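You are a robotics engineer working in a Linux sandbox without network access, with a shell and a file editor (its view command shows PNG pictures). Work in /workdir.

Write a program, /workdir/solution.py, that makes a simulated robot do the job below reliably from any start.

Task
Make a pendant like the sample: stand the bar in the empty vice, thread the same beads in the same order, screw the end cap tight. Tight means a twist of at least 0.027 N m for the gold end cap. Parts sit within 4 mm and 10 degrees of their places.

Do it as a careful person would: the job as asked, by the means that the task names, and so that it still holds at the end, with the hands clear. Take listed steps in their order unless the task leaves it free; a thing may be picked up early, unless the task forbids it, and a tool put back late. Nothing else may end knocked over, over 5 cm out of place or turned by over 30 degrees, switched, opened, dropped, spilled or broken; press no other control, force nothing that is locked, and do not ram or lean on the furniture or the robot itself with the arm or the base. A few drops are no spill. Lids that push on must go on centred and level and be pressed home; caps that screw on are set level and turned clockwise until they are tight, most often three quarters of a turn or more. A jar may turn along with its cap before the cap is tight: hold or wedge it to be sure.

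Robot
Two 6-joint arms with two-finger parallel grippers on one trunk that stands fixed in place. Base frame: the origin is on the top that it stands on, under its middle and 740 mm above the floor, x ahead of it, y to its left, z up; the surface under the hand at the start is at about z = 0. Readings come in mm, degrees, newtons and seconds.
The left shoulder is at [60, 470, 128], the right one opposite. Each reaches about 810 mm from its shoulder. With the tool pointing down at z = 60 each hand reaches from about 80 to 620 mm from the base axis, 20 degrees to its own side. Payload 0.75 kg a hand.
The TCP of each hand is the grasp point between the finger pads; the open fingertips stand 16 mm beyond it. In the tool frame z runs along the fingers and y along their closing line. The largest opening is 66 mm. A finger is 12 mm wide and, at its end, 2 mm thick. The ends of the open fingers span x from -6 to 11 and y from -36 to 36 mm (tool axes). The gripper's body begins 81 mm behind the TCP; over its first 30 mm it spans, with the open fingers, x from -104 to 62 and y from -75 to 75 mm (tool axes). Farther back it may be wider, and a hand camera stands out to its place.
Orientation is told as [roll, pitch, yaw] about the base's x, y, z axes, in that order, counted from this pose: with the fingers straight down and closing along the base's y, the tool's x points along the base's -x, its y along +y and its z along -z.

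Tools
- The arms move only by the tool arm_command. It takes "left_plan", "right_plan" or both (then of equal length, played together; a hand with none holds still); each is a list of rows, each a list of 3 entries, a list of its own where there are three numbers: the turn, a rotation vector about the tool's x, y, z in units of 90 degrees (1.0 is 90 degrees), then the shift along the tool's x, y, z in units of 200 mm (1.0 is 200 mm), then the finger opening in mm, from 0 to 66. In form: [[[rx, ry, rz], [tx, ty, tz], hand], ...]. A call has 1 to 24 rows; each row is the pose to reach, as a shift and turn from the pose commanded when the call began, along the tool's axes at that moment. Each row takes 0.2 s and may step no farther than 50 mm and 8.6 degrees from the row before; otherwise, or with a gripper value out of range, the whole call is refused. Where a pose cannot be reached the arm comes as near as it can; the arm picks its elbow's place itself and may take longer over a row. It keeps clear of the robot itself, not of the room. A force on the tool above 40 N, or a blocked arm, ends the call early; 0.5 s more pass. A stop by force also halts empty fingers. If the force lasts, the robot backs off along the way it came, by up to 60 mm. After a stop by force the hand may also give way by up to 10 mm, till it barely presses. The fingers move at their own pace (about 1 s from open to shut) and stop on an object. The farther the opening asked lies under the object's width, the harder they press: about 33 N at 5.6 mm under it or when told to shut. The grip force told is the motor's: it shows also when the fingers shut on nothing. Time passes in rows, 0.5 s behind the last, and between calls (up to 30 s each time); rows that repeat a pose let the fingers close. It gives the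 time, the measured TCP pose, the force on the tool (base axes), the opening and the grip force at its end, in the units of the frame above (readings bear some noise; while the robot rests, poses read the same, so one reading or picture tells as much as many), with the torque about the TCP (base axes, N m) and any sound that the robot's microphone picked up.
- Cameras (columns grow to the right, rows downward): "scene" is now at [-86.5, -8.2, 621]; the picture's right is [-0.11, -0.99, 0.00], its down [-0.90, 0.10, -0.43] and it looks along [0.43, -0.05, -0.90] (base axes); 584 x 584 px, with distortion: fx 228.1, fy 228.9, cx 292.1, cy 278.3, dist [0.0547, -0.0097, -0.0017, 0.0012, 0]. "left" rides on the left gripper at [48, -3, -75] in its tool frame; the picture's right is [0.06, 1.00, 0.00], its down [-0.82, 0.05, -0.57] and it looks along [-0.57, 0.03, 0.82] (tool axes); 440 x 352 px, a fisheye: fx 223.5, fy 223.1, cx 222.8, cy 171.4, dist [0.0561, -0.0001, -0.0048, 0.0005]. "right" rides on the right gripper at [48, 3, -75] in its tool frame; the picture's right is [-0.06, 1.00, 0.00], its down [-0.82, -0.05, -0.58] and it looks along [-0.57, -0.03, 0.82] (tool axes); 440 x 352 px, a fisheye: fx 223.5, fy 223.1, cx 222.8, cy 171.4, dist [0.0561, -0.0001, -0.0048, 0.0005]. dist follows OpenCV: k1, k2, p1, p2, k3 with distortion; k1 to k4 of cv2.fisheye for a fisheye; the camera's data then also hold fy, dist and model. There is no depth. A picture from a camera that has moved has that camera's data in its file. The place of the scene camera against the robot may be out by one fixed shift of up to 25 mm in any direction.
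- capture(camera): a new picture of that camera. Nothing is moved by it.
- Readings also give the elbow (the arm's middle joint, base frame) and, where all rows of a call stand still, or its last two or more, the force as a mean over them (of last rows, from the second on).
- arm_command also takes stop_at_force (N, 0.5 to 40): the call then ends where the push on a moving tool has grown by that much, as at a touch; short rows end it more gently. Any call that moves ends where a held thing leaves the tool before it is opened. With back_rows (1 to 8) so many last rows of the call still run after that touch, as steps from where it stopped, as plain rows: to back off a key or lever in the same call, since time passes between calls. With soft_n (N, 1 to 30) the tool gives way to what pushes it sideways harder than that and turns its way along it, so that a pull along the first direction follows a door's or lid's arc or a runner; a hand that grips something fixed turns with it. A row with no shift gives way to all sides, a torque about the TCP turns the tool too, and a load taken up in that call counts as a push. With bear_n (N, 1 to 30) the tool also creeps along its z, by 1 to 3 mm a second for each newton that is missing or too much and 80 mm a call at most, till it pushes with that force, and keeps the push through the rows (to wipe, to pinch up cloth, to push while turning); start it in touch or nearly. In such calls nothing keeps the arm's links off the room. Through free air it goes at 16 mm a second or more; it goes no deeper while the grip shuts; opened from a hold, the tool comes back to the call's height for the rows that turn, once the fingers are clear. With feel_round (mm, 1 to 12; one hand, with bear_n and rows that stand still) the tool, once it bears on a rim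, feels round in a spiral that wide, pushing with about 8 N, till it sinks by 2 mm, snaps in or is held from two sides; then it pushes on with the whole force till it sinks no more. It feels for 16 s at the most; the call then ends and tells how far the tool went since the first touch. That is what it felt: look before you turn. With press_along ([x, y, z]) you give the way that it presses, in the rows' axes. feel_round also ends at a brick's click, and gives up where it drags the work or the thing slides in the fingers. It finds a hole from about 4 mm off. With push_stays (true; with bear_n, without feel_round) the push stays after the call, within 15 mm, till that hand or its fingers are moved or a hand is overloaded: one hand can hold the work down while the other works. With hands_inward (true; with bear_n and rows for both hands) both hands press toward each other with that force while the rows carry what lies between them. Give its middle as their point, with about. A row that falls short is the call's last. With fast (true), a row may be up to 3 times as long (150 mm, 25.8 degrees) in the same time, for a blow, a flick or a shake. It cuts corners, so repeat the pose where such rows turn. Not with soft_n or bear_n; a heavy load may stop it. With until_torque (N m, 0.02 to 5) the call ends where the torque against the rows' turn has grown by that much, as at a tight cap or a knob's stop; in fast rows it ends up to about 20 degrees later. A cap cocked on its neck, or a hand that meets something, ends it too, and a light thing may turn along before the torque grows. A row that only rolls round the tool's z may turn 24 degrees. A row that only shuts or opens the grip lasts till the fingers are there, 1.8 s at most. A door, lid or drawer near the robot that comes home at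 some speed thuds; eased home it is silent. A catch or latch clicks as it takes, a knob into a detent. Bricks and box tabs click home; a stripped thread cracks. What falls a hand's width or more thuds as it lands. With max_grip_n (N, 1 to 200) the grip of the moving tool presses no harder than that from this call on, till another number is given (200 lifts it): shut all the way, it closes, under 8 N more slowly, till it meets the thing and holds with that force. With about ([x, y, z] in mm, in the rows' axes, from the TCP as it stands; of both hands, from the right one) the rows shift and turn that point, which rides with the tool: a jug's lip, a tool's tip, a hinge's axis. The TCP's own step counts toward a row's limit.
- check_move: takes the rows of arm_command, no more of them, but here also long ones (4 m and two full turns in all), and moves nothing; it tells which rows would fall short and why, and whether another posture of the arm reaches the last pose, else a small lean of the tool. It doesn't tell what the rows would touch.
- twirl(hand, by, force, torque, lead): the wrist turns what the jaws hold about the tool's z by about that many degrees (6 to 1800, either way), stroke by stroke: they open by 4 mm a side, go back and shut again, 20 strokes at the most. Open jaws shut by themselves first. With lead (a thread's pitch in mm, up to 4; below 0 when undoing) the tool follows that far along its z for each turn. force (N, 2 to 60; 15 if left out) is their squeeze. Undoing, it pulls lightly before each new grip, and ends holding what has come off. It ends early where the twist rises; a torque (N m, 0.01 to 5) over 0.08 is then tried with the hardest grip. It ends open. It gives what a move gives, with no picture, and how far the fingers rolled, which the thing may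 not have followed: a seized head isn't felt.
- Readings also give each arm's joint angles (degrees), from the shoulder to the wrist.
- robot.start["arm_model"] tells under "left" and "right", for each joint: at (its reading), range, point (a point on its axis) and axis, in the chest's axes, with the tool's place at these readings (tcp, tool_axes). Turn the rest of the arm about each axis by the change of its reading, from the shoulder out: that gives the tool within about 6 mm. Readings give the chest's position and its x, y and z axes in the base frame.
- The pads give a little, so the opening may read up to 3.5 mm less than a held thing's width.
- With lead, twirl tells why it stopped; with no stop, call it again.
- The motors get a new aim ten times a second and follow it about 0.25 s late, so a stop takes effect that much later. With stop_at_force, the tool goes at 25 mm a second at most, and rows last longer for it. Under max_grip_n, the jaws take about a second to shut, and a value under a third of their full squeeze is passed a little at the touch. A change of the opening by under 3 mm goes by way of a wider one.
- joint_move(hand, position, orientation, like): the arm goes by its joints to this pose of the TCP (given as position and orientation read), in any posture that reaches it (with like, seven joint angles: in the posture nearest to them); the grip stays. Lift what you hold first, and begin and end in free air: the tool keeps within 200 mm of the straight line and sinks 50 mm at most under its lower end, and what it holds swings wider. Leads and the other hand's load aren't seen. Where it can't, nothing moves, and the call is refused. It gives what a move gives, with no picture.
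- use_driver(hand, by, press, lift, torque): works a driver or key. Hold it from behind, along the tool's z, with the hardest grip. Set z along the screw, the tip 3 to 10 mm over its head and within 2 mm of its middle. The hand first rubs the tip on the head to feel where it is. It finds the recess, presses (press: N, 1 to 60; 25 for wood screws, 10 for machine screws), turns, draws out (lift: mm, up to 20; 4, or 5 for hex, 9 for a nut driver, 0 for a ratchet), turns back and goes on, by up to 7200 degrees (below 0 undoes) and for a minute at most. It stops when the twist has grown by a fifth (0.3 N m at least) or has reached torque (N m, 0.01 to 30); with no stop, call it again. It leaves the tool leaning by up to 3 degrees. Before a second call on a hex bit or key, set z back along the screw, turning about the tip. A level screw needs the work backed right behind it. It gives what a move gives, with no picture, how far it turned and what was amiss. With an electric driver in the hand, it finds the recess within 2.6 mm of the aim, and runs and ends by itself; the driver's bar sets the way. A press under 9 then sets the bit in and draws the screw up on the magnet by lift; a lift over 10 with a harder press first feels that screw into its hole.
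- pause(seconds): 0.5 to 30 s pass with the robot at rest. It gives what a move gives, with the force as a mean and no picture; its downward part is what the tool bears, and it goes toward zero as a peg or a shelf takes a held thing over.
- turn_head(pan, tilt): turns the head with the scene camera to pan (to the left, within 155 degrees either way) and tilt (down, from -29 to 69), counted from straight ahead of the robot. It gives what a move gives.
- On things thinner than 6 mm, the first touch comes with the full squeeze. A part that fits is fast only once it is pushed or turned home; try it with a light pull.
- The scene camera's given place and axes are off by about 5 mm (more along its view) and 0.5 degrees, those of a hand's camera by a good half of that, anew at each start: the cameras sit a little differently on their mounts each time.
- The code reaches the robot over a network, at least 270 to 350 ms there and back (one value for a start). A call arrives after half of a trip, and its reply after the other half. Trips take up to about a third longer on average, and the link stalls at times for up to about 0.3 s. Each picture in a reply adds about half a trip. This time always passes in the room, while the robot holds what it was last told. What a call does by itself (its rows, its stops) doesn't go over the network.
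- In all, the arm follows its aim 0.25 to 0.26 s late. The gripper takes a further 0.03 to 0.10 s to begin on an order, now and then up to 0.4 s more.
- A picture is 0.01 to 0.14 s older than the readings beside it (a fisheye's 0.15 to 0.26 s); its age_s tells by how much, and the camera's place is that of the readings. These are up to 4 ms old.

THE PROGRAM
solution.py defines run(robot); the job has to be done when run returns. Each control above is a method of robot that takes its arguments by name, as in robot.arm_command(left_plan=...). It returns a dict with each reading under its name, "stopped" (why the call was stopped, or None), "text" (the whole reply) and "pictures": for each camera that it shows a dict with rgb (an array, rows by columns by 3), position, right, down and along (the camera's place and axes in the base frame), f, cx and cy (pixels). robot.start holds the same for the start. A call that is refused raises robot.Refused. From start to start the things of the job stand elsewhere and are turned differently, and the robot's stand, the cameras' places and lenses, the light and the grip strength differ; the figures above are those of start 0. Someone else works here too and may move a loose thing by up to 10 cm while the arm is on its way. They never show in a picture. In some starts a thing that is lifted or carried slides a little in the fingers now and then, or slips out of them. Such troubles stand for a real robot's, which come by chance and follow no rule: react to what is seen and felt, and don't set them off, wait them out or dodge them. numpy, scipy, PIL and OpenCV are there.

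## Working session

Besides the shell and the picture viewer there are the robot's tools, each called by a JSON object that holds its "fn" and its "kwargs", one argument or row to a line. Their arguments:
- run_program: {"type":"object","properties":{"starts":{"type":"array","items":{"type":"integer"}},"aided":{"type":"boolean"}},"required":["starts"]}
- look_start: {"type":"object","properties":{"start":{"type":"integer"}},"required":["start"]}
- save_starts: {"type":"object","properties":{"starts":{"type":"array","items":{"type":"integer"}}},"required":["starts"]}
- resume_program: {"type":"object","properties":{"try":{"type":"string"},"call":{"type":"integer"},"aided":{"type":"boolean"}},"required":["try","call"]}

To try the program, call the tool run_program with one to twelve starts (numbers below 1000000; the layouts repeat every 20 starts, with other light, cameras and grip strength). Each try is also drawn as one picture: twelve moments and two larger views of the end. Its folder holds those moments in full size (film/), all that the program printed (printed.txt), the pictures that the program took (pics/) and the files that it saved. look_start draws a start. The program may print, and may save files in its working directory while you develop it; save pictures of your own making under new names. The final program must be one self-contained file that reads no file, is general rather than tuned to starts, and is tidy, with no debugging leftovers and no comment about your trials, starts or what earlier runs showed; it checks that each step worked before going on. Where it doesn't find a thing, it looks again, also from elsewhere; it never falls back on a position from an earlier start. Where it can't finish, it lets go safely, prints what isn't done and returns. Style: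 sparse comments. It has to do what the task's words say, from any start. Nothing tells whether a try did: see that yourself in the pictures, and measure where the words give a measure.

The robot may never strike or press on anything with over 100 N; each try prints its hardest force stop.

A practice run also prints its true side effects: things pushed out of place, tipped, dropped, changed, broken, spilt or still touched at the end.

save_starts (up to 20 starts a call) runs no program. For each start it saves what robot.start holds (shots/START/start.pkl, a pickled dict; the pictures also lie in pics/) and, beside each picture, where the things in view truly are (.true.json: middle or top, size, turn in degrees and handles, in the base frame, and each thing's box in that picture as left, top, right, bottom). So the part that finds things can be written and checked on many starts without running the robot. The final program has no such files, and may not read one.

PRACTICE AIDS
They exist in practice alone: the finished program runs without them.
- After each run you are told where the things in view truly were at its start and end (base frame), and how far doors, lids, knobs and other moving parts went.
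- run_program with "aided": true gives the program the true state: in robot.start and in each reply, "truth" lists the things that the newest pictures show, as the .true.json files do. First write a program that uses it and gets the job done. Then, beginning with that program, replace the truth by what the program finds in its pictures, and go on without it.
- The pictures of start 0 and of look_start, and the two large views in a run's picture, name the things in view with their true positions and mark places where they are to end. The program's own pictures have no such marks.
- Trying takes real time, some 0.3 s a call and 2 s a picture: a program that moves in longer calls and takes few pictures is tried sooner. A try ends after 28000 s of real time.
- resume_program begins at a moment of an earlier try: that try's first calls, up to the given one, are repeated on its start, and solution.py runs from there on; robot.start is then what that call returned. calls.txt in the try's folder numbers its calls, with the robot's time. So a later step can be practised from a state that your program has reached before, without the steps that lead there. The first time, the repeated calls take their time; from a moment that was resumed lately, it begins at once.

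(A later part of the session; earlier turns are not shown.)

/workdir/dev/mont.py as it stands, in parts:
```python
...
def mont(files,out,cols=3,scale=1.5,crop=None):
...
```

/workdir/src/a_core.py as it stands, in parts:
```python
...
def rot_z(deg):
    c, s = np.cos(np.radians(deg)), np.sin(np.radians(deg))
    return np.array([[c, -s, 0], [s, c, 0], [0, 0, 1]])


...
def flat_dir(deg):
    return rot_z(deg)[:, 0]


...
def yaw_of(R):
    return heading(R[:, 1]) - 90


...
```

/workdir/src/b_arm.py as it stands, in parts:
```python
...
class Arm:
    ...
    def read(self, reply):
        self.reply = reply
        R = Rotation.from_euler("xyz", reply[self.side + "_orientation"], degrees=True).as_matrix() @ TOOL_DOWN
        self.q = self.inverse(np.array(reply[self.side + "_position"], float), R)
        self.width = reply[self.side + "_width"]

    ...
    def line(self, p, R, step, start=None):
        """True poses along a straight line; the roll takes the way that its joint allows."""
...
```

View /workdir/tmp/m.png

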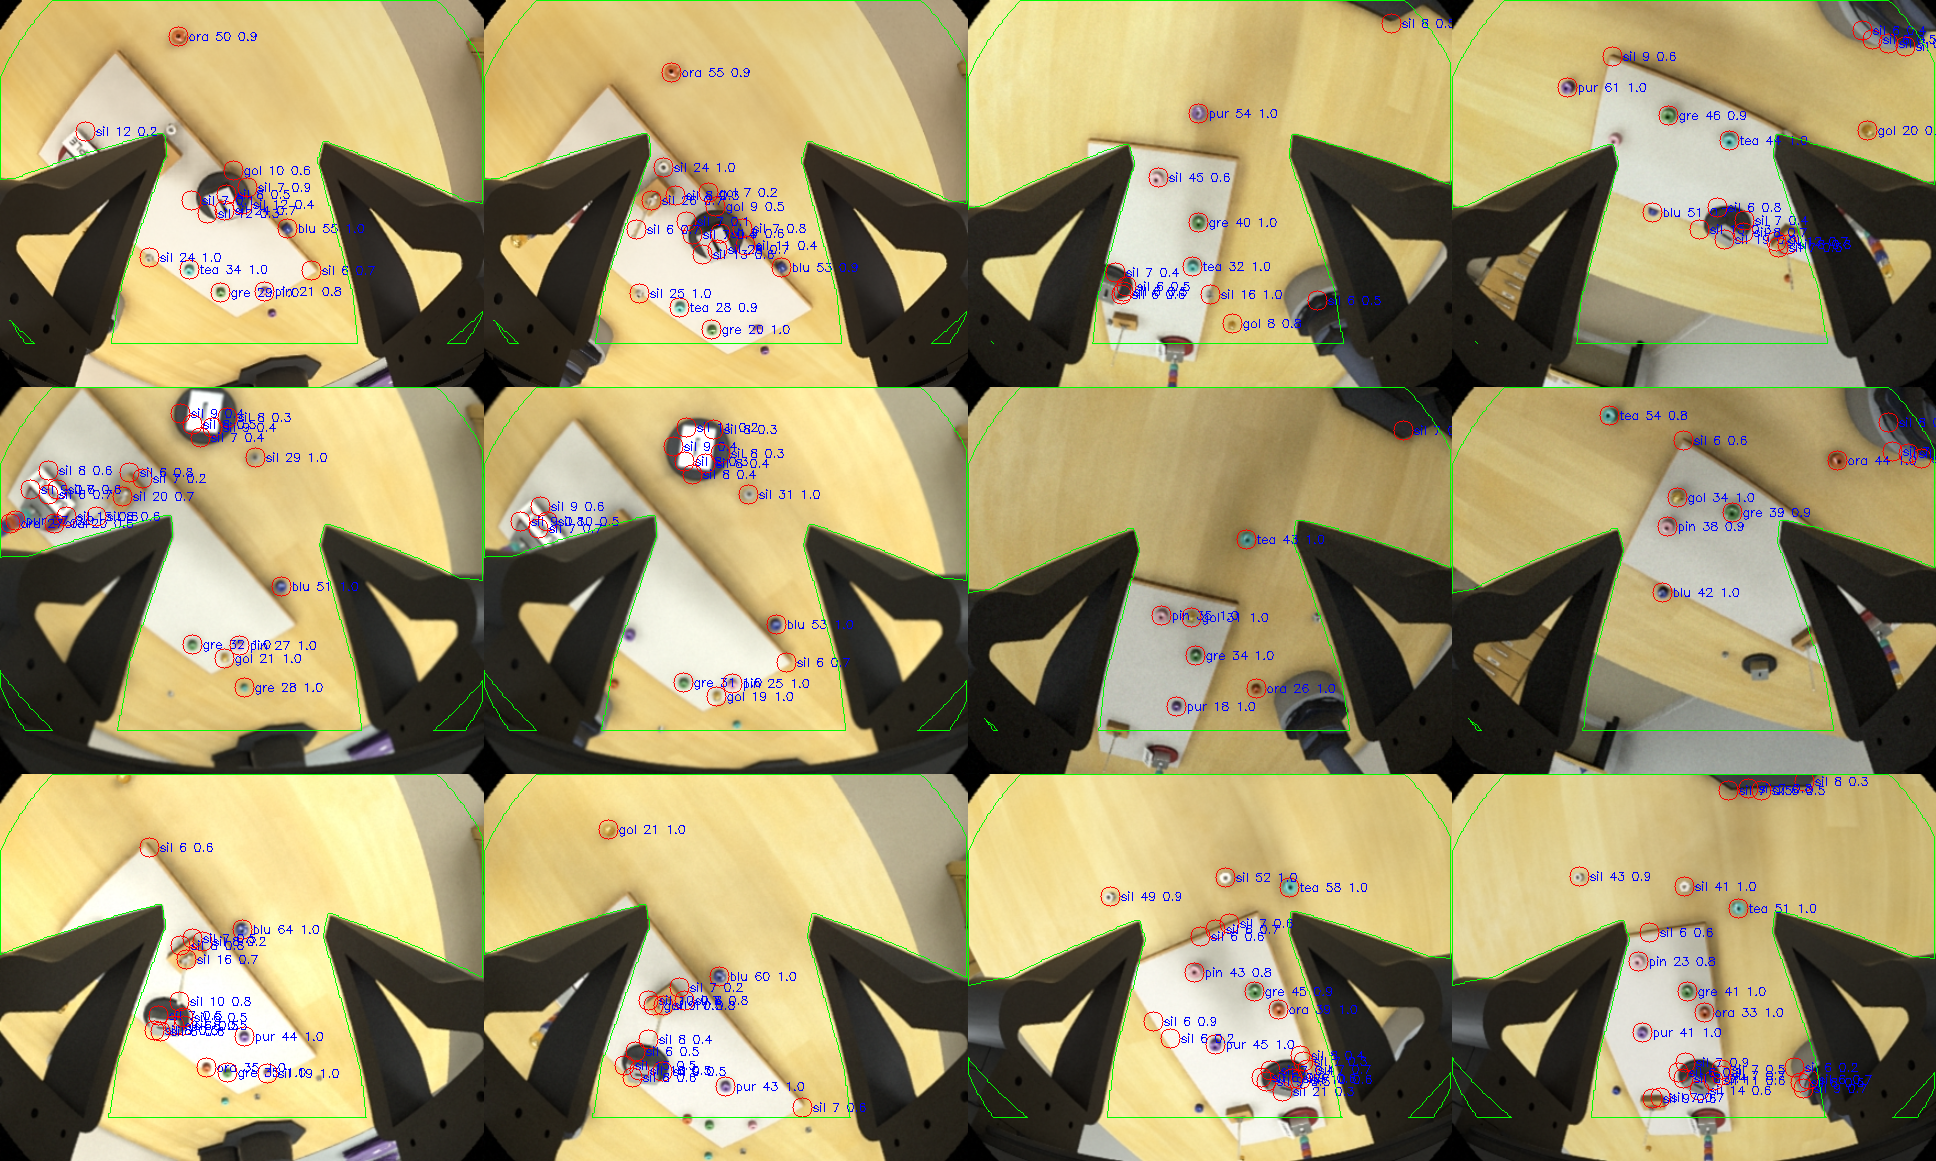

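```bash
cd /workdir && ls && ls runs && wc -l src/*.py dev/*.py && cat src/a_core.py
```

```text
dev
pics
runs
shots
solution.py
src
start0
tmp
002_start1
003_start0
004_start1
004_start6
005_start10
005_start12
005_start2
006_start0
006_start1
006_start12
006_start6
007_start1
007_start6
008_start1
  193 src/a_core.py
  215 src/b_arm.py
  139 src/c_see.py
   33 dev/base0.py
   11 dev/cam.py
   29 dev/kin.py
   17 dev/mont.py
    9 dev/off.py
   26 dev/plot.py
  672 total
"""Make a bead pendant like the sample: bar into the vice, beads onto the bar, cap screwed tight.

Lengths are in mm and angles in degrees, in the robot's base frame unless said otherwise.
"""
import cv2
import numpy as np
from scipy import ndimage
from scipy.optimize import least_squares
from scipy.spatial.transform import Rotation

UP = np.array([0.0, 0.0, 1.0])
TOOL_DOWN = np.diag([-1.0, 1.0, -1.0])


class Trouble(Exception):
    """A step that did not work and cannot be made good."""


# ---------------------------------------------------------------- geometry

def rot_y(deg):
    c, s = np.cos(np.radians(deg)), np.sin(np.radians(deg))
    return np.array([[c, 0, s], [0, 1, 0], [-s, 0, c]])


def rot_z(deg):
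    c, s = np.cos(np.radians(deg)), np.sin(np.radians(deg))
    return np.array([[c, -s, 0], [s, c, 0], [0, 0, 1]])


def from_rotvec(deg):
    return cv2.Rodrigues(np.radians(np.asarray(deg, float)))[0]


def to_rotvec(R):
    return Rotation.from_matrix(R).as_rotvec(degrees=True)


def wrap(deg, period=360.0):
    return (deg + period / 2) % period - period / 2


def norm(v):
    return np.linalg.norm(v, axis=-1)


def unit(v):
    return v / np.maximum(norm(v), 1e-9)[..., None]


def heading(v):
    return np.degrees(np.arctan2(v[1], v[0]))


def flat_dir(deg):
    return rot_z(deg)[:, 0]


def at_height(p, z):
    return np.array([p[0], p[1], z], float)


def tool_axes(yaw, lean=0.0):
    """Fingers down, the camera looking towards `yaw`; with `lean` the tips swing that way too."""
    return rot_z(yaw) @ rot_y(-lean) @ TOOL_DOWN


def yaw_of(R):
    return heading(R[:, 1]) - 90


# ---------------------------------------------------------------- pictures

class View:
    """A picture together with the place and axes of its camera."""

    def __init__(self, picture):
        self.rgb = np.asarray(picture["rgb"])
        self.focal = np.array([picture["f"], picture.get("fy", picture["f"])], float)
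        self.middle = np.array([picture["cx"], picture["cy"]], float)
        self.dist = np.array(picture.get("dist", np.zeros(5)), float)
        self.fisheye = picture.get("model") == "fisheye"
        self.pos = np.array(picture["position"], float)
        u, _, vt = np.linalg.svd(np.array([picture["right"], picture["down"], picture["along"]]).T)
        self.R = u @ vt

    def pixel(self, local):
        k = self.dist
        if self.fisheye:
            r = np.maximum(np.hypot(local[..., 0], local[..., 1]), 1e-9)
            t = np.arctan2(r, local[..., 2])
            s = t * t
            xy = local[..., :2] * (t * (1 + s * (k[0] + s * (k[1] + s * (k[2] + s * k[3])))) / r)[..., None]
        else:
            x, y = np.moveaxis(local[..., :2] / np.maximum(local[..., 2:], 1e-3), -1, 0)
            s = np.minimum(x * x + y * y, 4.0)
            g = 1 + s * (k[0] + s * (k[1] + s * k[4]))
            xy = np.stack([x * g + 2 * k[2] * x * y + k[3] * (s + 2 * x * x),
                           y * g + 2 * k[3] * x * y + k[2] * (s + 2 * y * y)], -1)
        return xy * self.focal + self.middle

    def project(self, points):
        return self.pixel((np.asarray(points, float) - self.pos) @ self.R)

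    def ray(self, uv):
        uv = np.asarray(uv, float)
        guess = (uv - self.middle) / self.focal
        for _ in range(12):
            if self.fisheye:
                t = np.maximum(norm(guess), 1e-9)[..., None]
                local = np.concatenate([guess * np.sin(t) / t, np.cos(t)], -1)
            else:
                local = unit(np.concatenate([guess, np.ones_like(guess[..., :1])], -1))
            guess = guess + 0.85 * (uv - self.pixel(local)) / self.focal
        return local @ self.R.T

    def hit(self, uv, z):
        d = self.ray(uv)
        return self.pos + d * ((z - self.pos[2]) / np.minimum(d[..., 2], -1e-3))[..., None]

    def px_per_mm(self, point):
        return self.focal[0] / norm(np.asarray(point) - self.pos)

    def inside(self, uv, margin=0):
        h, w = self.rgb.shape[:2]
        return ((uv[..., 0] >= margin) & (uv[..., 0] <= w - 1 - margin)
                & (uv[..., 1] >= margin) & (uv[..., 1] <= h - 1 - margin))


def sample(image, uv):
    """Bilinear values of a float32 image at any array of pixels."""
    flat = np.asarray(uv, np.float32).reshape(-1, 2)
    pad = np.zeros((-len(flat) % 1024, 2), np.float32)
    grid = np.concatenate([flat, pad]).reshape(-1, 1024, 2)
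    out = cv2.remap(image, grid, None, cv2.INTER_LINEAR, borderMode=cv2.BORDER_REPLICATE)
    return out.reshape(-1, *image.shape[2:])[:len(flat)].reshape(uv.shape[:-1] + image.shape[2:])


def find_edges(image, uv, normal, reach, sign=0):
    """Offsets along the normals to the strongest steps in the image, and their strengths.

    With a sign, only steps that rise (1) or fall (-1) along the normal count.
    """
    t = np.arange(-reach - 1.5, reach + 1.51, 0.25)
    values = sample(image, uv[:, None] + t[None, :, None] * normal[:, None])
    step = values[:, 4:] - values[:, :-4]
    if step.ndim == 3:
        step = norm(step)
    else:
        step = np.maximum(step * sign, 0) if sign else np.abs(step)
    t = t[2:-2]
    best = (step * (np.abs(t) <= reach) * (1 - 0.3 * np.abs(t) / reach)).argmax(1)
    peak = step[np.arange(len(uv)), best]
    weight = np.maximum(step - 0.6 * peak[:, None], 0) * (np.abs(t[None] - t[best][:, None]) < 1.8)
    return (weight * t).sum(1) / (weight.sum(1) + 1e-9), peak


def fit_outline(image, outline, x0, reaches, spread, sign=0, faint=0.0):
    """Fit parameters so that outline(x) -> (pixels, normals, valid) lies on edges of the image.

    Returns the parameters and the share of the valid points that met an edge.
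    """
    x0 = np.array(x0, float)
    x, share = x0.copy(), 0.0
    for reach in reaches:
        uv, normal, valid = outline(x)
        offset, strength = find_edges(image, uv, normal, reach, sign)
        use = valid & (strength > faint)
        if use.sum() < len(x) + 3:
            return x, 0.0
        target = uv + normal * offset[:, None]

        def misfit(y):
            return np.r_[((outline(y)[0] - target) * normal).sum(1)[use], (y - x0) / spread * 0.3]

        fit = least_squares(misfit, x, loss="cauchy", f_scale=max(0.35, reach / 8), max_nfev=12)
        x = fit.x
        share = (np.abs(fit.fun[:use.sum()]) < 0.6).sum() / valid.sum()
    return x, share


def outline_of(view, points, tangents, shift=0.0):
    """Pixels and unit normals (to the left of the tangents, seen from the camera) of 3D edge points."""
    uv = view.project(points + shift)
    d = unit(view.project(points + shift + 0.01 * unit(tangents)) - uv)
    return uv, np.stack([d[:, 1], -d[:, 0]], -1)


def along_edges(edges, count):
    """Points and tangents spread over straight edges, leaving out their ends."""
    t = np.linspace(0.12, 0.88, count)[:, None]
    points = np.concatenate([a + t * (b - a) for a, b in edges])
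    return points, np.repeat([b - a for a, b in edges], count, axis=0)
```

```bash
cd /workdir && cat src/b_arm.py
```

```text
# ---------------------------------------------------------------- arms

TIP_Z = 16.0
TIP_X = 3.5
OPEN = 66.0
ROLL_LIMIT = 165.0
# Edges of a finger's end in the tool frame, y counted from the pad.
FINGER_EDGES = np.array([[[12.3, 11.3, -3.3], [8.6, 1.9, 15.9]],
                         [[8.6, -0.1, 15.9], [-1.1, -0.1, 15.9]],
                         [[-1.1, -0.1, 15.9], [-11.8, 3.0, -13.3]]])
FRICTION = np.array([0.24, 0.55, 0.5, 0.1, 0.12, 0.3])
SAG = np.array([0.0, 1.15, 0.6, 0.2, 0.0, 0.0])


class Arm:
    """One arm: its kinematics, the errors of its readings, its moves and its camera.

    Poses handed in and out are true ones; the robot's own numbers are called read or aimed.
    """

    def __init__(self, robot, side):
        self.robot, self.side = robot, side
        model = robot.start["arm_model"][side]
        joint = np.array(model["point"], float)
        self.shoulder = joint[1] + robot.start["chest position"]
        self.upper, self.fore = norm(joint[3] - joint[1]), norm(joint[5] - joint[3])
        self.hand = norm(np.array(model["tcp"]) - joint[5])
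        self.offsets = np.zeros(6)
        self.flex = np.zeros(6)
        self.opening = OPEN
        self.read(robot.start)
        self.aim = self.forward(self.q)
        self.aim_known = False
        self.lag = np.zeros(6)
        first = View(robot.start["pictures"][side])
        p, R = self.forward(self.q)
        self.told_mount = self.cam_pos, self.cam_R = R.T @ (first.pos - p), R.T @ first.R

    # kinematics

    def forward(self, q):
        plane = rot_z(q[0])
        fore = plane @ rot_y(q[1] + q[2])
        R = fore @ rot_z(q[3]) @ rot_y(q[4]) @ rot_z(q[5])
        wrist = self.shoulder + self.upper * (plane @ rot_y(q[1]))[:, 2] + self.fore * fore[:, 2]
        return wrist + self.hand * R[:, 2], R

    def inverse(self, p, R):
        d = p - self.hand * R[:, 2] - self.shoulder
        a, b, c = self.upper, self.fore, norm(d)
        bend = np.arccos(np.clip((c * c - a * a - b * b) / (2 * a * b), -1, 1))
        lift = np.arctan2(np.hypot(d[0], d[1]), d[2]) - np.arctan2(b * np.sin(bend), a + b * np.cos(bend))
        arm = [heading(d), np.degrees(lift), np.degrees(bend)]
        W = (rot_z(arm[0]) @ rot_y(arm[1] + arm[2])).T @ R
        wrist = [np.arctan2(W[1, 2], W[0, 2]), np.arccos(np.clip(W[2, 2], -1, 1)), np.arctan2(W[2, 1], -W[2, 0])]
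        return np.r_[arm, np.degrees(wrist)]

    def loads(self, q):
        """How much the hand's weight bears on each joint, near 1 at most."""
        p, R = self.forward(q)
        plane = rot_z(q[0])
        mass = p - 120 * R[:, 2] - 20 * R[:, 0]
        wrist = p - self.hand * R[:, 2]
        elbow = self.shoulder + self.upper * (plane @ rot_y(q[1]))[:, 2]
        fore = plane @ rot_y(q[1] + q[2])
        joints = [(self.shoulder, plane[:, 1], 600), (elbow, plane[:, 1], 300),
                  (wrist, fore[:, 2], 100), (wrist, (fore @ rot_z(q[3]))[:, 1], 100)]
        return np.array([0] + [(axis[1] * (mass - at)[0] - axis[0] * (mass - at)[1]) / arm
                               for at, axis, arm in joints] + [0])

    def true_pose(self, q):
        return self.forward(q + self.offsets + self.flex * self.loads(q))

    def joints_for(self, p, R):
        q = self.inverse(p, R) - self.offsets
        return q - self.flex * self.loads(q)

    def can_reach(self, p, R, bend=16.0):
        q = self.joints_for(p, R)
        return bool(bend < q[2] < 158 and -80 < q[1] < 78 and abs(q[3]) < 100 and 12 < q[4] < 121
                    and abs(q[5]) < ROLL_LIMIT)

    # readings

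    def read(self, reply):
        self.reply = reply
        R = Rotation.from_euler("xyz", reply[self.side + "_orientation"], degrees=True).as_matrix() @ TOOL_DOWN
        self.q = self.inverse(np.array(reply[self.side + "_position"], float), R)
        self.width = reply[self.side + "_width"]

    @property
    def pose(self):
        return self.true_pose(self.q)

    def point(self, local):
        p, R = self.pose
        return p + R @ local

    def look(self):
        return self.view_of(self.robot.capture(camera=self.side)["pictures"][self.side])

    def view_of(self, picture):
        view = View(picture)
        R = view.R @ self.told_mount[1].T
        self.q = self.inverse(view.pos - R @ self.told_mount[0], R)
        view.arm, view.q, view.width = self, self.q.copy(), self.width
        return self.place_view(view)

    def place_view(self, view):
        view.tool = p, R = self.true_pose(view.q)
        view.pos, view.R = p + R @ self.cam_pos, R @ self.cam_R
        return view

    def find_own_fingers(self, views):
        """Correct the camera's place on the hand by where the open fingertips show."""
        found = []
        for view in views:
            p, R = view.tool
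            edges = []
            for side in (-1, 1):
                ends = (FINGER_EDGES + [0, view.width / 2, 0]) * [1, side, 1]
                edges += list(ends if side < 0 else ends[:, ::-1])
            points, tangents = along_edges(edges, 10)

            def outline(x):
                uv, normal = outline_of(view, p + (points - x) @ R.T, tangents @ R.T)
                return uv, normal, np.ones(len(uv), bool)

            grey = cv2.GaussianBlur(view.rgb.astype(np.float32).mean(2), (0, 0), 0.6)
            shift, share = fit_outline(grey, outline, np.zeros(3), (24, 14, 8, 4, 3, 3), 8.0, sign=1)
            if share > 0.8:
                found.append(shift)
        if found:
            self.cam_pos = self.cam_pos + np.median(found, axis=0)
        return len(found)

    # moves

    def send(self, aims, opening=None, **options):
        """Play joint aims as rows. Returns the reply of the last call."""
        self.opening = self.opening if opening is None else float(opening)
        poses = [self.forward(q) for q in aims]
        for i in range(0, len(poses), 24):
            p0, R0 = self.aim
            rows = [[(to_rotvec(R0.T @ R) / 90).tolist(), (R0.T @ (p - p0) / 200).tolist(), self.opening]
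                    for p, R in poses[i:i + 24]]
            reply = self.robot.arm_command(**{self.side + "_plan": rows}, **options)
            self.read(reply)
            self.aim = poses[i:i + 24][-1]
            if reply["stopped"] or "out of reach" in reply["text"]:
                self.lose_aim()
                break
        return self.reply

    def lose_aim(self):
        self.lag = np.zeros(6)
        self.aim, self.aim_known = self.forward(self.q - self.sag(self.q)), False

    def regain_aim(self):
        """Rows are relative; a joint move is the only order that names an absolute pose."""
        p, R = self.forward(self.q - self.sag(self.q))
        angles = Rotation.from_matrix(R @ TOOL_DOWN).as_euler("xyz", degrees=True)
        self.read(self.robot.joint_move(hand=self.side, position=p.tolist(), orientation=angles.tolist(),
                                        like=self.reply[self.side + "_joint angles"]))
        self.aim, self.aim_known, self.lag = (p, R), True, np.zeros(6)

    def sag(self, q):
        return SAG * self.loads(q)

    def line(self, p, R, step, start=None):
        """True poses along a straight line; the roll takes the way that its joint allows."""
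        p0, R0 = self.pose if start is None else start
        q0, q1 = self.inverse(p0, R0), self.inverse(p, R)
        turn = wrap(q1[0] - q0[0]) - (q1[5] - q0[5])
        rest = to_rotvec(R0.T @ rot_z(-turn) @ R)
        if norm(rest) > 60:
            spin = to_rotvec(R @ R0.T)[2]
            turn += wrap(spin - turn)
            rest = to_rotvec(R0.T @ rot_z(-turn) @ R)
        n = int(max(1, np.ceil(norm(p - p0) / step), np.ceil((abs(turn) + norm(rest)) / 6.5)))
        return [(p0 + t * (p - p0), rot_z(t * turn) @ R0 @ from_rotvec(t * rest)) for t in np.arange(1, n + 1) / n]

    def follow(self, poses, opening=None, hold=1, **options):
        """Go through true poses, aiming each joint ahead by its friction and sag."""
        aims, last = [], self.q
        for pose in poses:
            q = self.joints_for(*pose)
            self.lag = np.clip(self.lag + 4 * (q - last), -FRICTION, FRICTION)
            aims.append(q + self.lag - self.sag(q))
            last = q
        return self.send(aims + aims[-1:] * hold, opening, **options)

    def move(self, p, R=None, opening=None, step=25.0, **options):
        return self.follow(self.line(np.asarray(p, float), self.pose[1] if R is None else R, step), opening, **options)

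    def grip(self, opening, rows=1, **options):
        return self.send([self.inverse(*self.aim)] * rows, opening, **options)

    def settle(self, p, R, local=None, across=0.4, upright=1.0, tries=12):
        """Bring the tool point `local` to where it would be in this pose, against the joints' friction."""
        local = np.array([0, 0, TIP_Z]) if local is None else local
        goal, q = p + R @ local, self.joints_for(p, R)
        for _ in range(tries):
            miss = goal - self.point(local)
            if norm(miss[:2]) < across and abs(miss[2]) < upright:
                return True
            short = q - self.q
            ahead = self.inverse(*self.aim) - self.q + self.sag(q)
            slack = np.maximum(0.75 * FRICTION - ahead * np.sign(short), 0) * (np.abs(short) > 0.06)
            self.send([self.inverse(*self.aim) + 0.7 * short + np.sign(short) * slack])
        self.lag = np.clip(self.inverse(*self.aim) - self.q + self.sag(q), -FRICTION, FRICTION)
        miss = goal - self.point(local)
        return bool(norm(miss[:2]) < across and abs(miss[2]) < upright)
```

```bash
cd /workdir && cat src/c_see.py && cat dev/off.py dev/mont.py dev/plot.py && cat tmp/main.py
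```

```text
# ---------------------------------------------------------------- seeing

BOARD_SIZE = np.array([380.0, 160.0])
BOARD_Z = 12.0
AREA = np.array([[-60.0, -480.0], [600.0, 480.0]])
# Radius and height of each kind of small part.
DRUM, SPACER, CAP = (7.0, 11.0), (5.5, 8.0), (6.0, 13.0)
HUES = {"orange": 16, "gold": 42, "green": 112, "teal": 170, "blue": 228, "purple": 270, "pink": 342}
FINGER_SOLIDS = [[(8.6, 0, 16), (8.6, 2, 16), (-1.1, 0, 16), (-1.1, 2, 16), (18.4, 27, -35), (18.4, 5, -35),
                  (-20, 27, -35), (-20, 5, -35)],
                 [(18.4, 27, -35), (18.4, 5, -35), (-20, 27, -35), (-20, 5, -35), (32, 28, -58), (32, 5, -58),
                  (-31, 28, -62), (-31, 6, -62)]]


def shape_of(kind):
    return {"silver": SPACER, "gold": CAP}.get(kind, DRUM)


def to_lab(rgb):
    return cv2.cvtColor(np.ascontiguousarray(rgb, np.float32) / 255, cv2.COLOR_RGB2LAB)


def free_pixels(view):
    """The part of a picture that neither the fingers nor the lens's rim cover."""
    if not hasattr(view, "free"):
        h, w = view.rgb.shape[:2]
        view.free = np.ones((h, w), np.uint8)
        if view.fisheye:
            p, R = view.tool
            t = np.linspace(0, 1, 7)[:, None, None, None]
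            for side in (-1, 1):
                for solid in FINGER_SOLIDS:
                    corners = (np.array(solid, float) + [0, view.width / 2, 0]) * [1, side, 1]
                    dense = (corners[:, None] * t + corners[None] * (1 - t)).reshape(-1, 3)
                    hull = cv2.convexHull(view.project(p + dense @ R.T).round().astype(np.int32))
                    cv2.fillConvexPoly(view.free, hull, 0)
            v, u = np.indices((h, w))
            view.free[(np.hypot(u - view.middle[0], v - view.middle[1]) > 245) | (v > h - 40)] = 0
        view.free = view.free.astype(np.float32)
    return view.free


class Plan:
    """A picture redrawn from straight above, on a level plane."""

    def __init__(self, view, z, low=AREA[0], high=AREA[1], cell=1.0):
        self.low, self.cell, self.z = np.array(low, float), cell, z
        x, y = np.meshgrid(np.arange(low[0], high[0], cell), np.arange(low[1], high[1], cell), indexing="ij")
        self.points = np.stack([x, y, np.full_like(x, z)], -1).astype(np.float32)
        uv = view.project(self.points).astype(np.float32)
        self.rgb = cv2.remap(view.rgb, uv, None, cv2.INTER_LINEAR, borderMode=cv2.BORDER_REPLICATE)
        ray = unit(self.points - view.pos.astype(np.float32))
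        self.slant = np.degrees(np.arccos(np.clip(-ray[..., 2], -1, 1)))
        self.valid = (cv2.remap(free_pixels(view), uv, None, cv2.INTER_LINEAR) > 0.99) & (ray @ view.R[:, 2] > 0.2)

    def place(self, row, col):
        return np.r_[self.low + self.cell * np.array([row, col]), self.z]


def peaks(score, least, spacing):
    top = ndimage.maximum_filter(score, spacing)
    rows, cols = np.nonzero((score == top) & (score > least))
    order = np.argsort(-score[rows, cols])
    return list(zip(rows[order], cols[order]))


def colour_name(rgb, white):
    """Name a part by its colour under white light; None where it fits no part."""
    balanced = np.clip(np.asarray(rgb, np.float32) / white * white.mean(), 0, 255)
    hue, saturation, _ = cv2.cvtColor(balanced.astype(np.float32)[None, None] / 255, cv2.COLOR_RGB2HSV)[0, 0]
    name = min(HUES, key=lambda n: abs(wrap(HUES[n] - hue)))
    if name in ("gold", "orange") and saturation < 0.48:
        return "pink" if hue < 12 and saturation > 0.17 else "silver"
    if saturation < (0.14 if name == "pink" else 0.22):
        return "silver"
    return name


def small_things(view, white, around=None, span=150.0):
    """Bead-sized spots that differ from all that lies around them: (colour, point at z = 12, contrast)."""
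    middle = view.pos[:2] if around is None else np.asarray(around)[:2]
    span = 1.2 * view.pos[2] if around is None else span
    low, high = np.maximum(middle - span, AREA[0]), np.minimum(middle + span, AREA[1])
    if (high - low).min() < 40:
        return []
    plan = Plan(view, BOARD_Z, low, high)
    lab = to_lab(plan.rgb)
    light = lab[..., 0]
    detail = np.sqrt(cv2.GaussianBlur((light - cv2.GaussianBlur(light, (0, 0), 2.5)) ** 2, (0, 0), 2.5))
    feature = np.dstack([cv2.GaussianBlur(lab, (0, 0), 2.5) * np.float32([0.7, 1, 1]), 4 * detail])
    h, w = light.shape
    padded = cv2.copyMakeBorder(feature, 20, 20, 20, 20, cv2.BORDER_REPLICATE)
    score = np.full((h, w), np.inf, np.float32)
    for angle in np.radians(np.arange(0, 360, 15)):
        i, j = 20 + int(round(15 * np.cos(angle))), 20 + int(round(15 * np.sin(angle)))
        score = np.minimum(score, ((padded[i:i + h, j:j + w] - feature) ** 2).sum(2))
    clear = cv2.erode(plan.valid.astype(np.uint8), np.ones((19, 19), np.uint8)) > 0
    score = cv2.GaussianBlur(np.sqrt(score), (0, 0), 2) * (clear & (plan.slant < 52))
    found = []
    for row, col in peaks(score, 6.0, 17):
        if not clear[max(row - 1, 0):row + 2, max(col - 1, 0):col + 2].all():
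            continue
        patch = plan.rgb[max(row - 4, 0):row + 5, max(col - 4, 0):col + 5].reshape(-1, 3)
        found.append((colour_name(np.median(patch, axis=0), white), plan.place(row, col), float(score[row, col])))
    return found


def part_outline(view, foot, kind, axis=UP):
    """Silhouette of a bead or cap standing on `foot`: pixels and outward normals."""
    radius, height = shape_of(kind)
    rings = {"silver": [(0, 1), (1, 1)], "gold": [(0, 0.97), (0.6, 1), (0.8, 0.87), (0.93, 0.55), (1, 0.1)]}.get(
        kind, [(0, 0.84), (0.2, 0.95), (0.5, 1), (0.8, 0.95), (1, 0.84)])
    a = unit(np.cross(axis, [0.6, 0.7, 0.4]))
    t = np.radians(np.arange(0, 360, 10))[:, None]
    circle = a * np.cos(t) + np.cross(axis, a) * np.sin(t)
    uv = view.project(np.concatenate([foot + axis * h * height + circle * r * radius for h, r in rings]))
    t = np.radians(np.arange(0, 360, 9))
    normal = np.c_[np.cos(t), np.sin(t)]
    support = uv @ normal.T
    weight = np.exp((support - support.max(0)) * 12)
    return (weight.T @ uv) / weight.sum(0)[:, None], normal


def centre_part(view, guess, kind):
    """Pixel of a standing part's middle, from its silhouette, and how well the silhouette fits."""
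    height = shape_of(kind)[1]
    uv, normal = part_outline(view, guess - UP * height / 2, kind)
    middle = view.project(guess)
    image = cv2.GaussianBlur(to_lab(view.rgb), (0, 0), 0.6) * np.float32([0.6, 1, 1])
    reach = 2.0 + 2.0 * view.px_per_mm(guess)

    def outline(x):
        moved = middle + (uv - middle) * (1 + x[2] / 100) + x[:2]
        return moved, normal, view.inside(moved, 2) & (sample(free_pixels(view), moved + 2 * normal) > 0.5)

    x, share = fit_outline(image, outline, [0, 0, 0], (reach, 0.6 * reach, 2.0), np.array([8, 8, 1.5]), faint=1.5)
    return middle + x[:2], share * outline(x)[2].mean()
import sys,pickle,glob,numpy as np,cv2
sys.path.insert(0,'/workdir/dev')
np.set_printoptions(precision=2,suppress=True,linewidth=200)
for f in sorted(glob.glob('/workdir/src/*.py')): exec(compile(open(f).read(),f,'exec'))
from mont import mont
class FakeRobot:
    def __init__(s,start): s.start=start
def arms_of(st):
    r=FakeRobot(pickle.load(open(f'/workdir/shots/{st}/start.pkl','rb'))); return {s:Arm(r,s) for s in ('left','right')},r
import sys,cv2,numpy as np,glob,os
def mont(files,out,cols=3,scale=1.5,crop=None):
    ims=[]
    for f in files:
        im=cv2.imread(f) if isinstance(f,str) else f
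        if crop: im=im[crop[1]:crop[3],crop[0]:crop[2]]
        im=cv2.resize(im,None,fx=scale,fy=scale,interpolation=cv2.INTER_CUBIC)
        if isinstance(f,str): cv2.putText(im,os.path.basename(f)[:-4],(5,18),0,0.55,(0,0,255),2)
        ims.append(im)
    h=max(i.shape[0] for i in ims); w=max(i.shape[1] for i in ims)
    ims=[cv2.copyMakeBorder(i,0,h-i.shape[0],0,w-i.shape[1],0) for i in ims]
    while len(ims)%cols: ims.append(np.zeros_like(ims[0]))
    cv2.imwrite(out,np.vstack([np.hstack(ims[i:i+cols]) for i in range(0,len(ims),cols)]))
if __name__=='__main__':
    import argparse
    ap=argparse.ArgumentParser(); ap.add_argument('files',nargs='+'); ap.add_argument('-c',type=int,default=3); ap.add_argument('-s',type=float,default=1.5); ap.add_argument('-r',type=int,nargs=4); ap.add_argument('-o',default='tmp/m.png')
    a=ap.parse_args(); mont(a.files,a.o,a.c,a.s,a.r)
import numpy as np, cv2
COL=[(200,0,0),(0,0,220),(0,150,0),(0,140,230),(180,0,180),(140,140,0),(0,0,0),(120,120,120)]
def panel(series,title='',w=640,h=300,dots=True,lines=True):
    im=np.full((h,w,3),255,np.uint8)
    S=[(np.arange(len(s)),np.asarray(s,float)) if not isinstance(s,tuple) else (np.asarray(s[0],float),np.asarray(s[1],float)) for s in series]
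    x0=min(np.nanmin(x) for x,y in S);x1=max(np.nanmax(x) for x,y in S);y0=min(np.nanmin(y) for x,y in S);y1=max(np.nanmax(y) for x,y in S)
    if y1-y0<1e-9:y1+=1
    X=lambda x:55+(x-x0)/(x1-x0+1e-12)*(w-70); Y=lambda y:h-22-(y-y0)/(y1-y0)*(h-45)
    def ticks(a,b):
        st=10**np.floor(np.log10((b-a)/4)); st*=[m for m in (1,2,5,10) if (b-a)/(st*m)<=8][0]
        return np.arange(np.ceil(a/st)*st,b+1e-9,st)
    for t in ticks(y0,y1):
        cv2.line(im,(55,int(Y(t))),(w-10,int(Y(t))),(225,225,225)); cv2.putText(im,'%g'%round(t,4),(2,int(Y(t))+4),0,.4,(0,0,0))
    for t in ticks(x0,x1):
        cv2.line(im,(int(X(t)),20),(int(X(t)),h-20),(225,225,225)); cv2.putText(im,'%g'%round(t,4),(int(X(t))-10,h-6),0,.4,(0,0,0))
    for (x,y),c in zip(S,COL*5):
        ok=np.isfinite(y); P=np.c_[X(x[ok]),Y(y[ok])].round().astype(np.int32)
        if lines: cv2.polylines(im,[P],False,c,1,cv2.LINE_AA)
        if dots:
            for p in P: cv2.circle(im,tuple(map(int,p)),2,c,-1)
    cv2.putText(im,title,(60,14),0,.5,(0,0,0))
    return im
def grid(ps,cols,out='tmp/m.png'):
    ps=list(ps)
    while len(ps)%cols: ps.append(np.full_like(ps[0],255))
    cv2.imwrite(out,np.vstack([np.hstack(ps[i:i+cols]) for i in range(0,len(ps),cols)]))


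import pickle
def run(robot):
    log=[]; A=Arm(robot,'right'); A.regain_aim()
    A.move([230,-40,170],tool_axes(60)); p,R=A.aim
    def rec(tag): log.append((tag,A.inverse(*A.aim),A.q.copy(),A.aim[0].copy(),A.pose[0],np.array(A.reply['right_wrist_force']),np.array(A.reply['right_wrist_torque']),A.reply['right_joint angles']))
    for k in range(25): A.read(robot.pause(seconds=1)); rec('pause')
    for k in range(40): A.send([A.inverse(p,R)]); rec('null')
    for k in range(10): A.send([A.inverse(p,R)]*10); rec('null10')
    for ax in (R[:,0],R[:,1],R[:,2]):
        for d in np.r_[np.arange(0,6,.2),np.arange(6,-6,-.2),np.arange(-6,0,.4)]:
            A.send([A.inverse(p+ax*d,R)]); rec('sweep')
    pickle.dump((log,p,R),open('log.pkl','wb'))
```

```bash
cd /workdir && cat > tmp/t1.py <<'E'
exec(open('dev/off.py').read())
import json
log,model=pickle.load(open('runs/005_start2/log.pkl','rb'))
for e in log[:22]:
    R=e[2]; print(e[0],np.round(e[1]),round(yaw_of(R)),round(np.degrees(np.arccos(-R[2,2]))))
from collections import Counter
c=Counter()
allt={}
for st in range(20):
    T={}
    for f in glob.glob(f'shots/{st}/pics/*.true.json'):
        j=json.load(open(f))
        for t in (j if isinstance(j,list) else j.get('things',j)):
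            T[t['name']]=t
    allt[st]=T
    c.update(T.keys())
print(c)
print(allt[2])
E
python tmp/t1.py
```

```text
left [273. 244. 153.] -68 6
left [355.  71. 175.] -131 10
left [226. 192. 162.] -86 8
left [390. 172. 175.] -127 25
left [150. 109. 170.] -81 20
left [294.  23. 191.] -129 16
left [178. 202. 183.] -54 19
left [368.  91. 160.] -131 15
left [357.  30. 157.] -132 24
left [179.  94. 194.] -64 9
left [315. 234. 190.] -81 4
left [340.   8. 191.] -130 8
left [238.  41. 183.] -100 10
left [208.  75. 151.] -59 16
left [310.  78. 193.] -111 7
left [281.   3. 200.] -131 9
left [207. 184. 183.] -101 5
left [313.  86. 177.] -98 5
left [257.  58. 151.] -112 4
left [221. 125. 198.] -65 18
left [295. 234. 183.] -99 11
left [195. -18. 173.] 6 17
Counter({'bead vice': 20, 'pendant bar': 20, 'silver spacer bead': 20, 'teal drum bead': 20, 'purple drum bead': 20, 'orange drum bead': 20, 'blue drum bead': 20, 'gold end cap': 20, 'green drum bead': 19, 'pink drum bead': 19, 'beading board': 18, 'sample pendant': 17, 'folded purple t-shirt': 1})
{'bead vice': {'name': 'bead vice', 'centre': [293.0, 11.0, 24.0], 'size': [60.0, 60.0, 24.0], 'yaw': 74.0, 'tilt': 0, 'foot_top_z': [12.0, 36.0], 'box': [159, 48, 205, 92]}, 'pendant bar': {'name': 'pendant bar', 'centre': [275.0, 86.0, 57.0], 'size': [16.0, 8.0, 85.0], 'yaw': -179.0, 'tilt': 2, 'foot_top_z': [14.0, 99.0], 'box': [235, 52, 244, 69]}, 'silver spacer bead': {'name': 'silver spacer bead', 'centre': [303.0, 103.0, 16.0], 'size': [11.0, 11.0, 8.0], 'yaw': -148.0, 'tilt': 0, 'foot_top_z': [12.0, 20.0], 'box': [243, 74, 251, 83]}, 'teal drum bead': {'name': 'teal drum bead', 'centre': [188.0, -43.0, 18.0], 'size': [14.0, 14.0, 11.0], 'yaw': -61.0, 'tilt': 0, 'foot_top_z': [12.0, 23.0], 'box': [134, -10, 148, 2]}, 'purple drum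 bead': {'name': 'purple drum bead', 'centre': [206.0, -217.0, 6.0], 'size': [14.0, 14.0, 11.0], 'yaw': 113.0, 'tilt': 0, 'foot_top_z': [0.0, 11.0], 'box': [34, 23, 48, 37]}, 'orange drum bead': {'name': 'orange drum bead', 'centre': [367.0, 168.0, 6.0], 'size': [14.0, 14.0, 11.0], 'yaw': -39.0, 'tilt': 0, 'foot_top_z': [0.0, 11.0], 'box': [278, 114, 288, 123]}, 'blue drum bead': {'name': 'blue drum bead', 'centre': [323.0, -81.0, 7.0], 'size': [14.0, 14.0, 11.0], 'yaw': -85.0, 'tilt': 90, 'foot_top_z': [-3.0, 16.0], 'box': [120, 87, 131, 96]}, 'gold end cap': {'name': 'gold end cap', 'centre': [111.0, 86.0, 6.0], 'size': [12.0, 12.0, 13.0], 'yaw': 97.0, 'tilt': 0, 'foot_top_z': [0.0, 13.0], 'box': [236, -62, 247, -52]}, 'pink drum bead': {'name': 'pink drum bead', 'centre': [238.0, -148.0, 18.0], 'size': [14.0, 14.0, 11.0], 'yaw': 91.0, 'tilt': 0, 'foot_top_z': [12.0, 23.0], 'box': [68, 35, 82, 48]}, 'beading board': {'name': 'beading board', 'centre': [236.0, 12.0, 13.0], 'size': [380.0, 160.0, 26.0], 'yaw': 91.0, 'tilt': 0, 'foot_top_z': [0.0, 26.0], 'box': [28, -25, 343, 104]}, 'sample pendant': {'name': 'sample pendant', 'centre': [196.0, 147.0, 64.0], 'size': [60.0, 62.0, 103.0], 'yaw': 91.0, 'tilt': 0, 'foot_top_z': [12.0, 115.0], 'box': [260, -20, 327, 33]}, 'green drum bead': {'name': 'green drum bead', 'centre': [189.0, -105.0, 18.0], 'size': [14.0, 14.0, 11.0], 'yaw': 91.0, 'tilt': 0, 'foot_top_z': [12.0, 23.0], 'box': [90, -4, 106, 11]}}
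```

```bash
cd /workdir && cat > dev/truth.py <<'E'
import json,glob
def truth_of(st):
    T={}
    for f in glob.glob(f'/workdir/shots/{st%20}/pics/*.true.json'):
        j=json.load(open(f))
        for t in (j if isinstance(j,list) else j.get('things',j)):
            T[(t['name'],tuple(t['centre']))]=t
    return list(T.values())
E
cat > tmp/t1.py <<'E'
exec(open('dev/off.py').read())
from truth import truth_of
ims=[]
col={'silver':(150,150,150),'teal':(160,160,0),'purple':(160,0,130),'orange':(0,120,255),'blue':(220,50,0),'gold':(0,200,230),'green':(0,170,0),'pink':(180,150,255)}
for st in range(20):
    im=np.full((330,480,3),255,np.uint8); s=0.55
    P=lambda p:(int(240-p[1]*s),int(300-p[0]*s))
    cv2.circle(im,P((0,0)),int(55*s),(0,0,0),1)
    for sg in (1,-1): cv2.circle(im,P((60,470*sg)),int(585*s),(200,200,200),1);cv2.circle(im,P((60,470*sg)),int(50*s),(0,0,0),1)
    for t in truth_of(st):
        n=t['name'];c=t['centre']
        if 'board' in n or 'shirt' in n:
            R=rot_z(t['yaw']);pts=np.array([P(c+R@np.array([a*t['size'][0]/2,b*t['size'][1]/2,0])) for a,b in((1,1),(1,-1),(-1,-1),(-1,1))]);cv2.polylines(im,[pts],True,(40,80,120),1)
            if 'shirt' in n: print(st,t)
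        elif 'vice' in n:
            cv2.circle(im,P(c),int(30*s),(0,0,0) if t['tilt']<3 else (0,0,255),2); d=flat_dir(t['yaw'])*20; cv2.line(im,P(c+d),P(c-d),(0,0,0),2)
        elif 'sample' in n: cv2.circle(im,P(c),int(30*s),(0,0,140),2)
        elif 'bar' in n: cv2.drawMarker(im,P(c),(0,0,0),cv2.MARKER_CROSS,10,2)
        else: cv2.circle(im,P(c),4,col[n.split()[0]],-1 if t['tilt']<20 else 1)
    cv2.putText(im,str(st),(5,20),0,.7,(0,0,0),2); cv2.rectangle(im,(0,0),(479,329),(0,0,0)); ims.append(im)
mont(ims,'tmp/layouts.png',4,1.0)
E
python tmp/t1.py
```

```text
18 {'name': 'folded purple t-shirt', 'centre': [204.0, -823.0, 31.0], 'size': [215.0, 244.0, 21.0], 'yaw': 91.0, 'tilt': 0, 'foot_top_z': [19.0, 43.0]}
```

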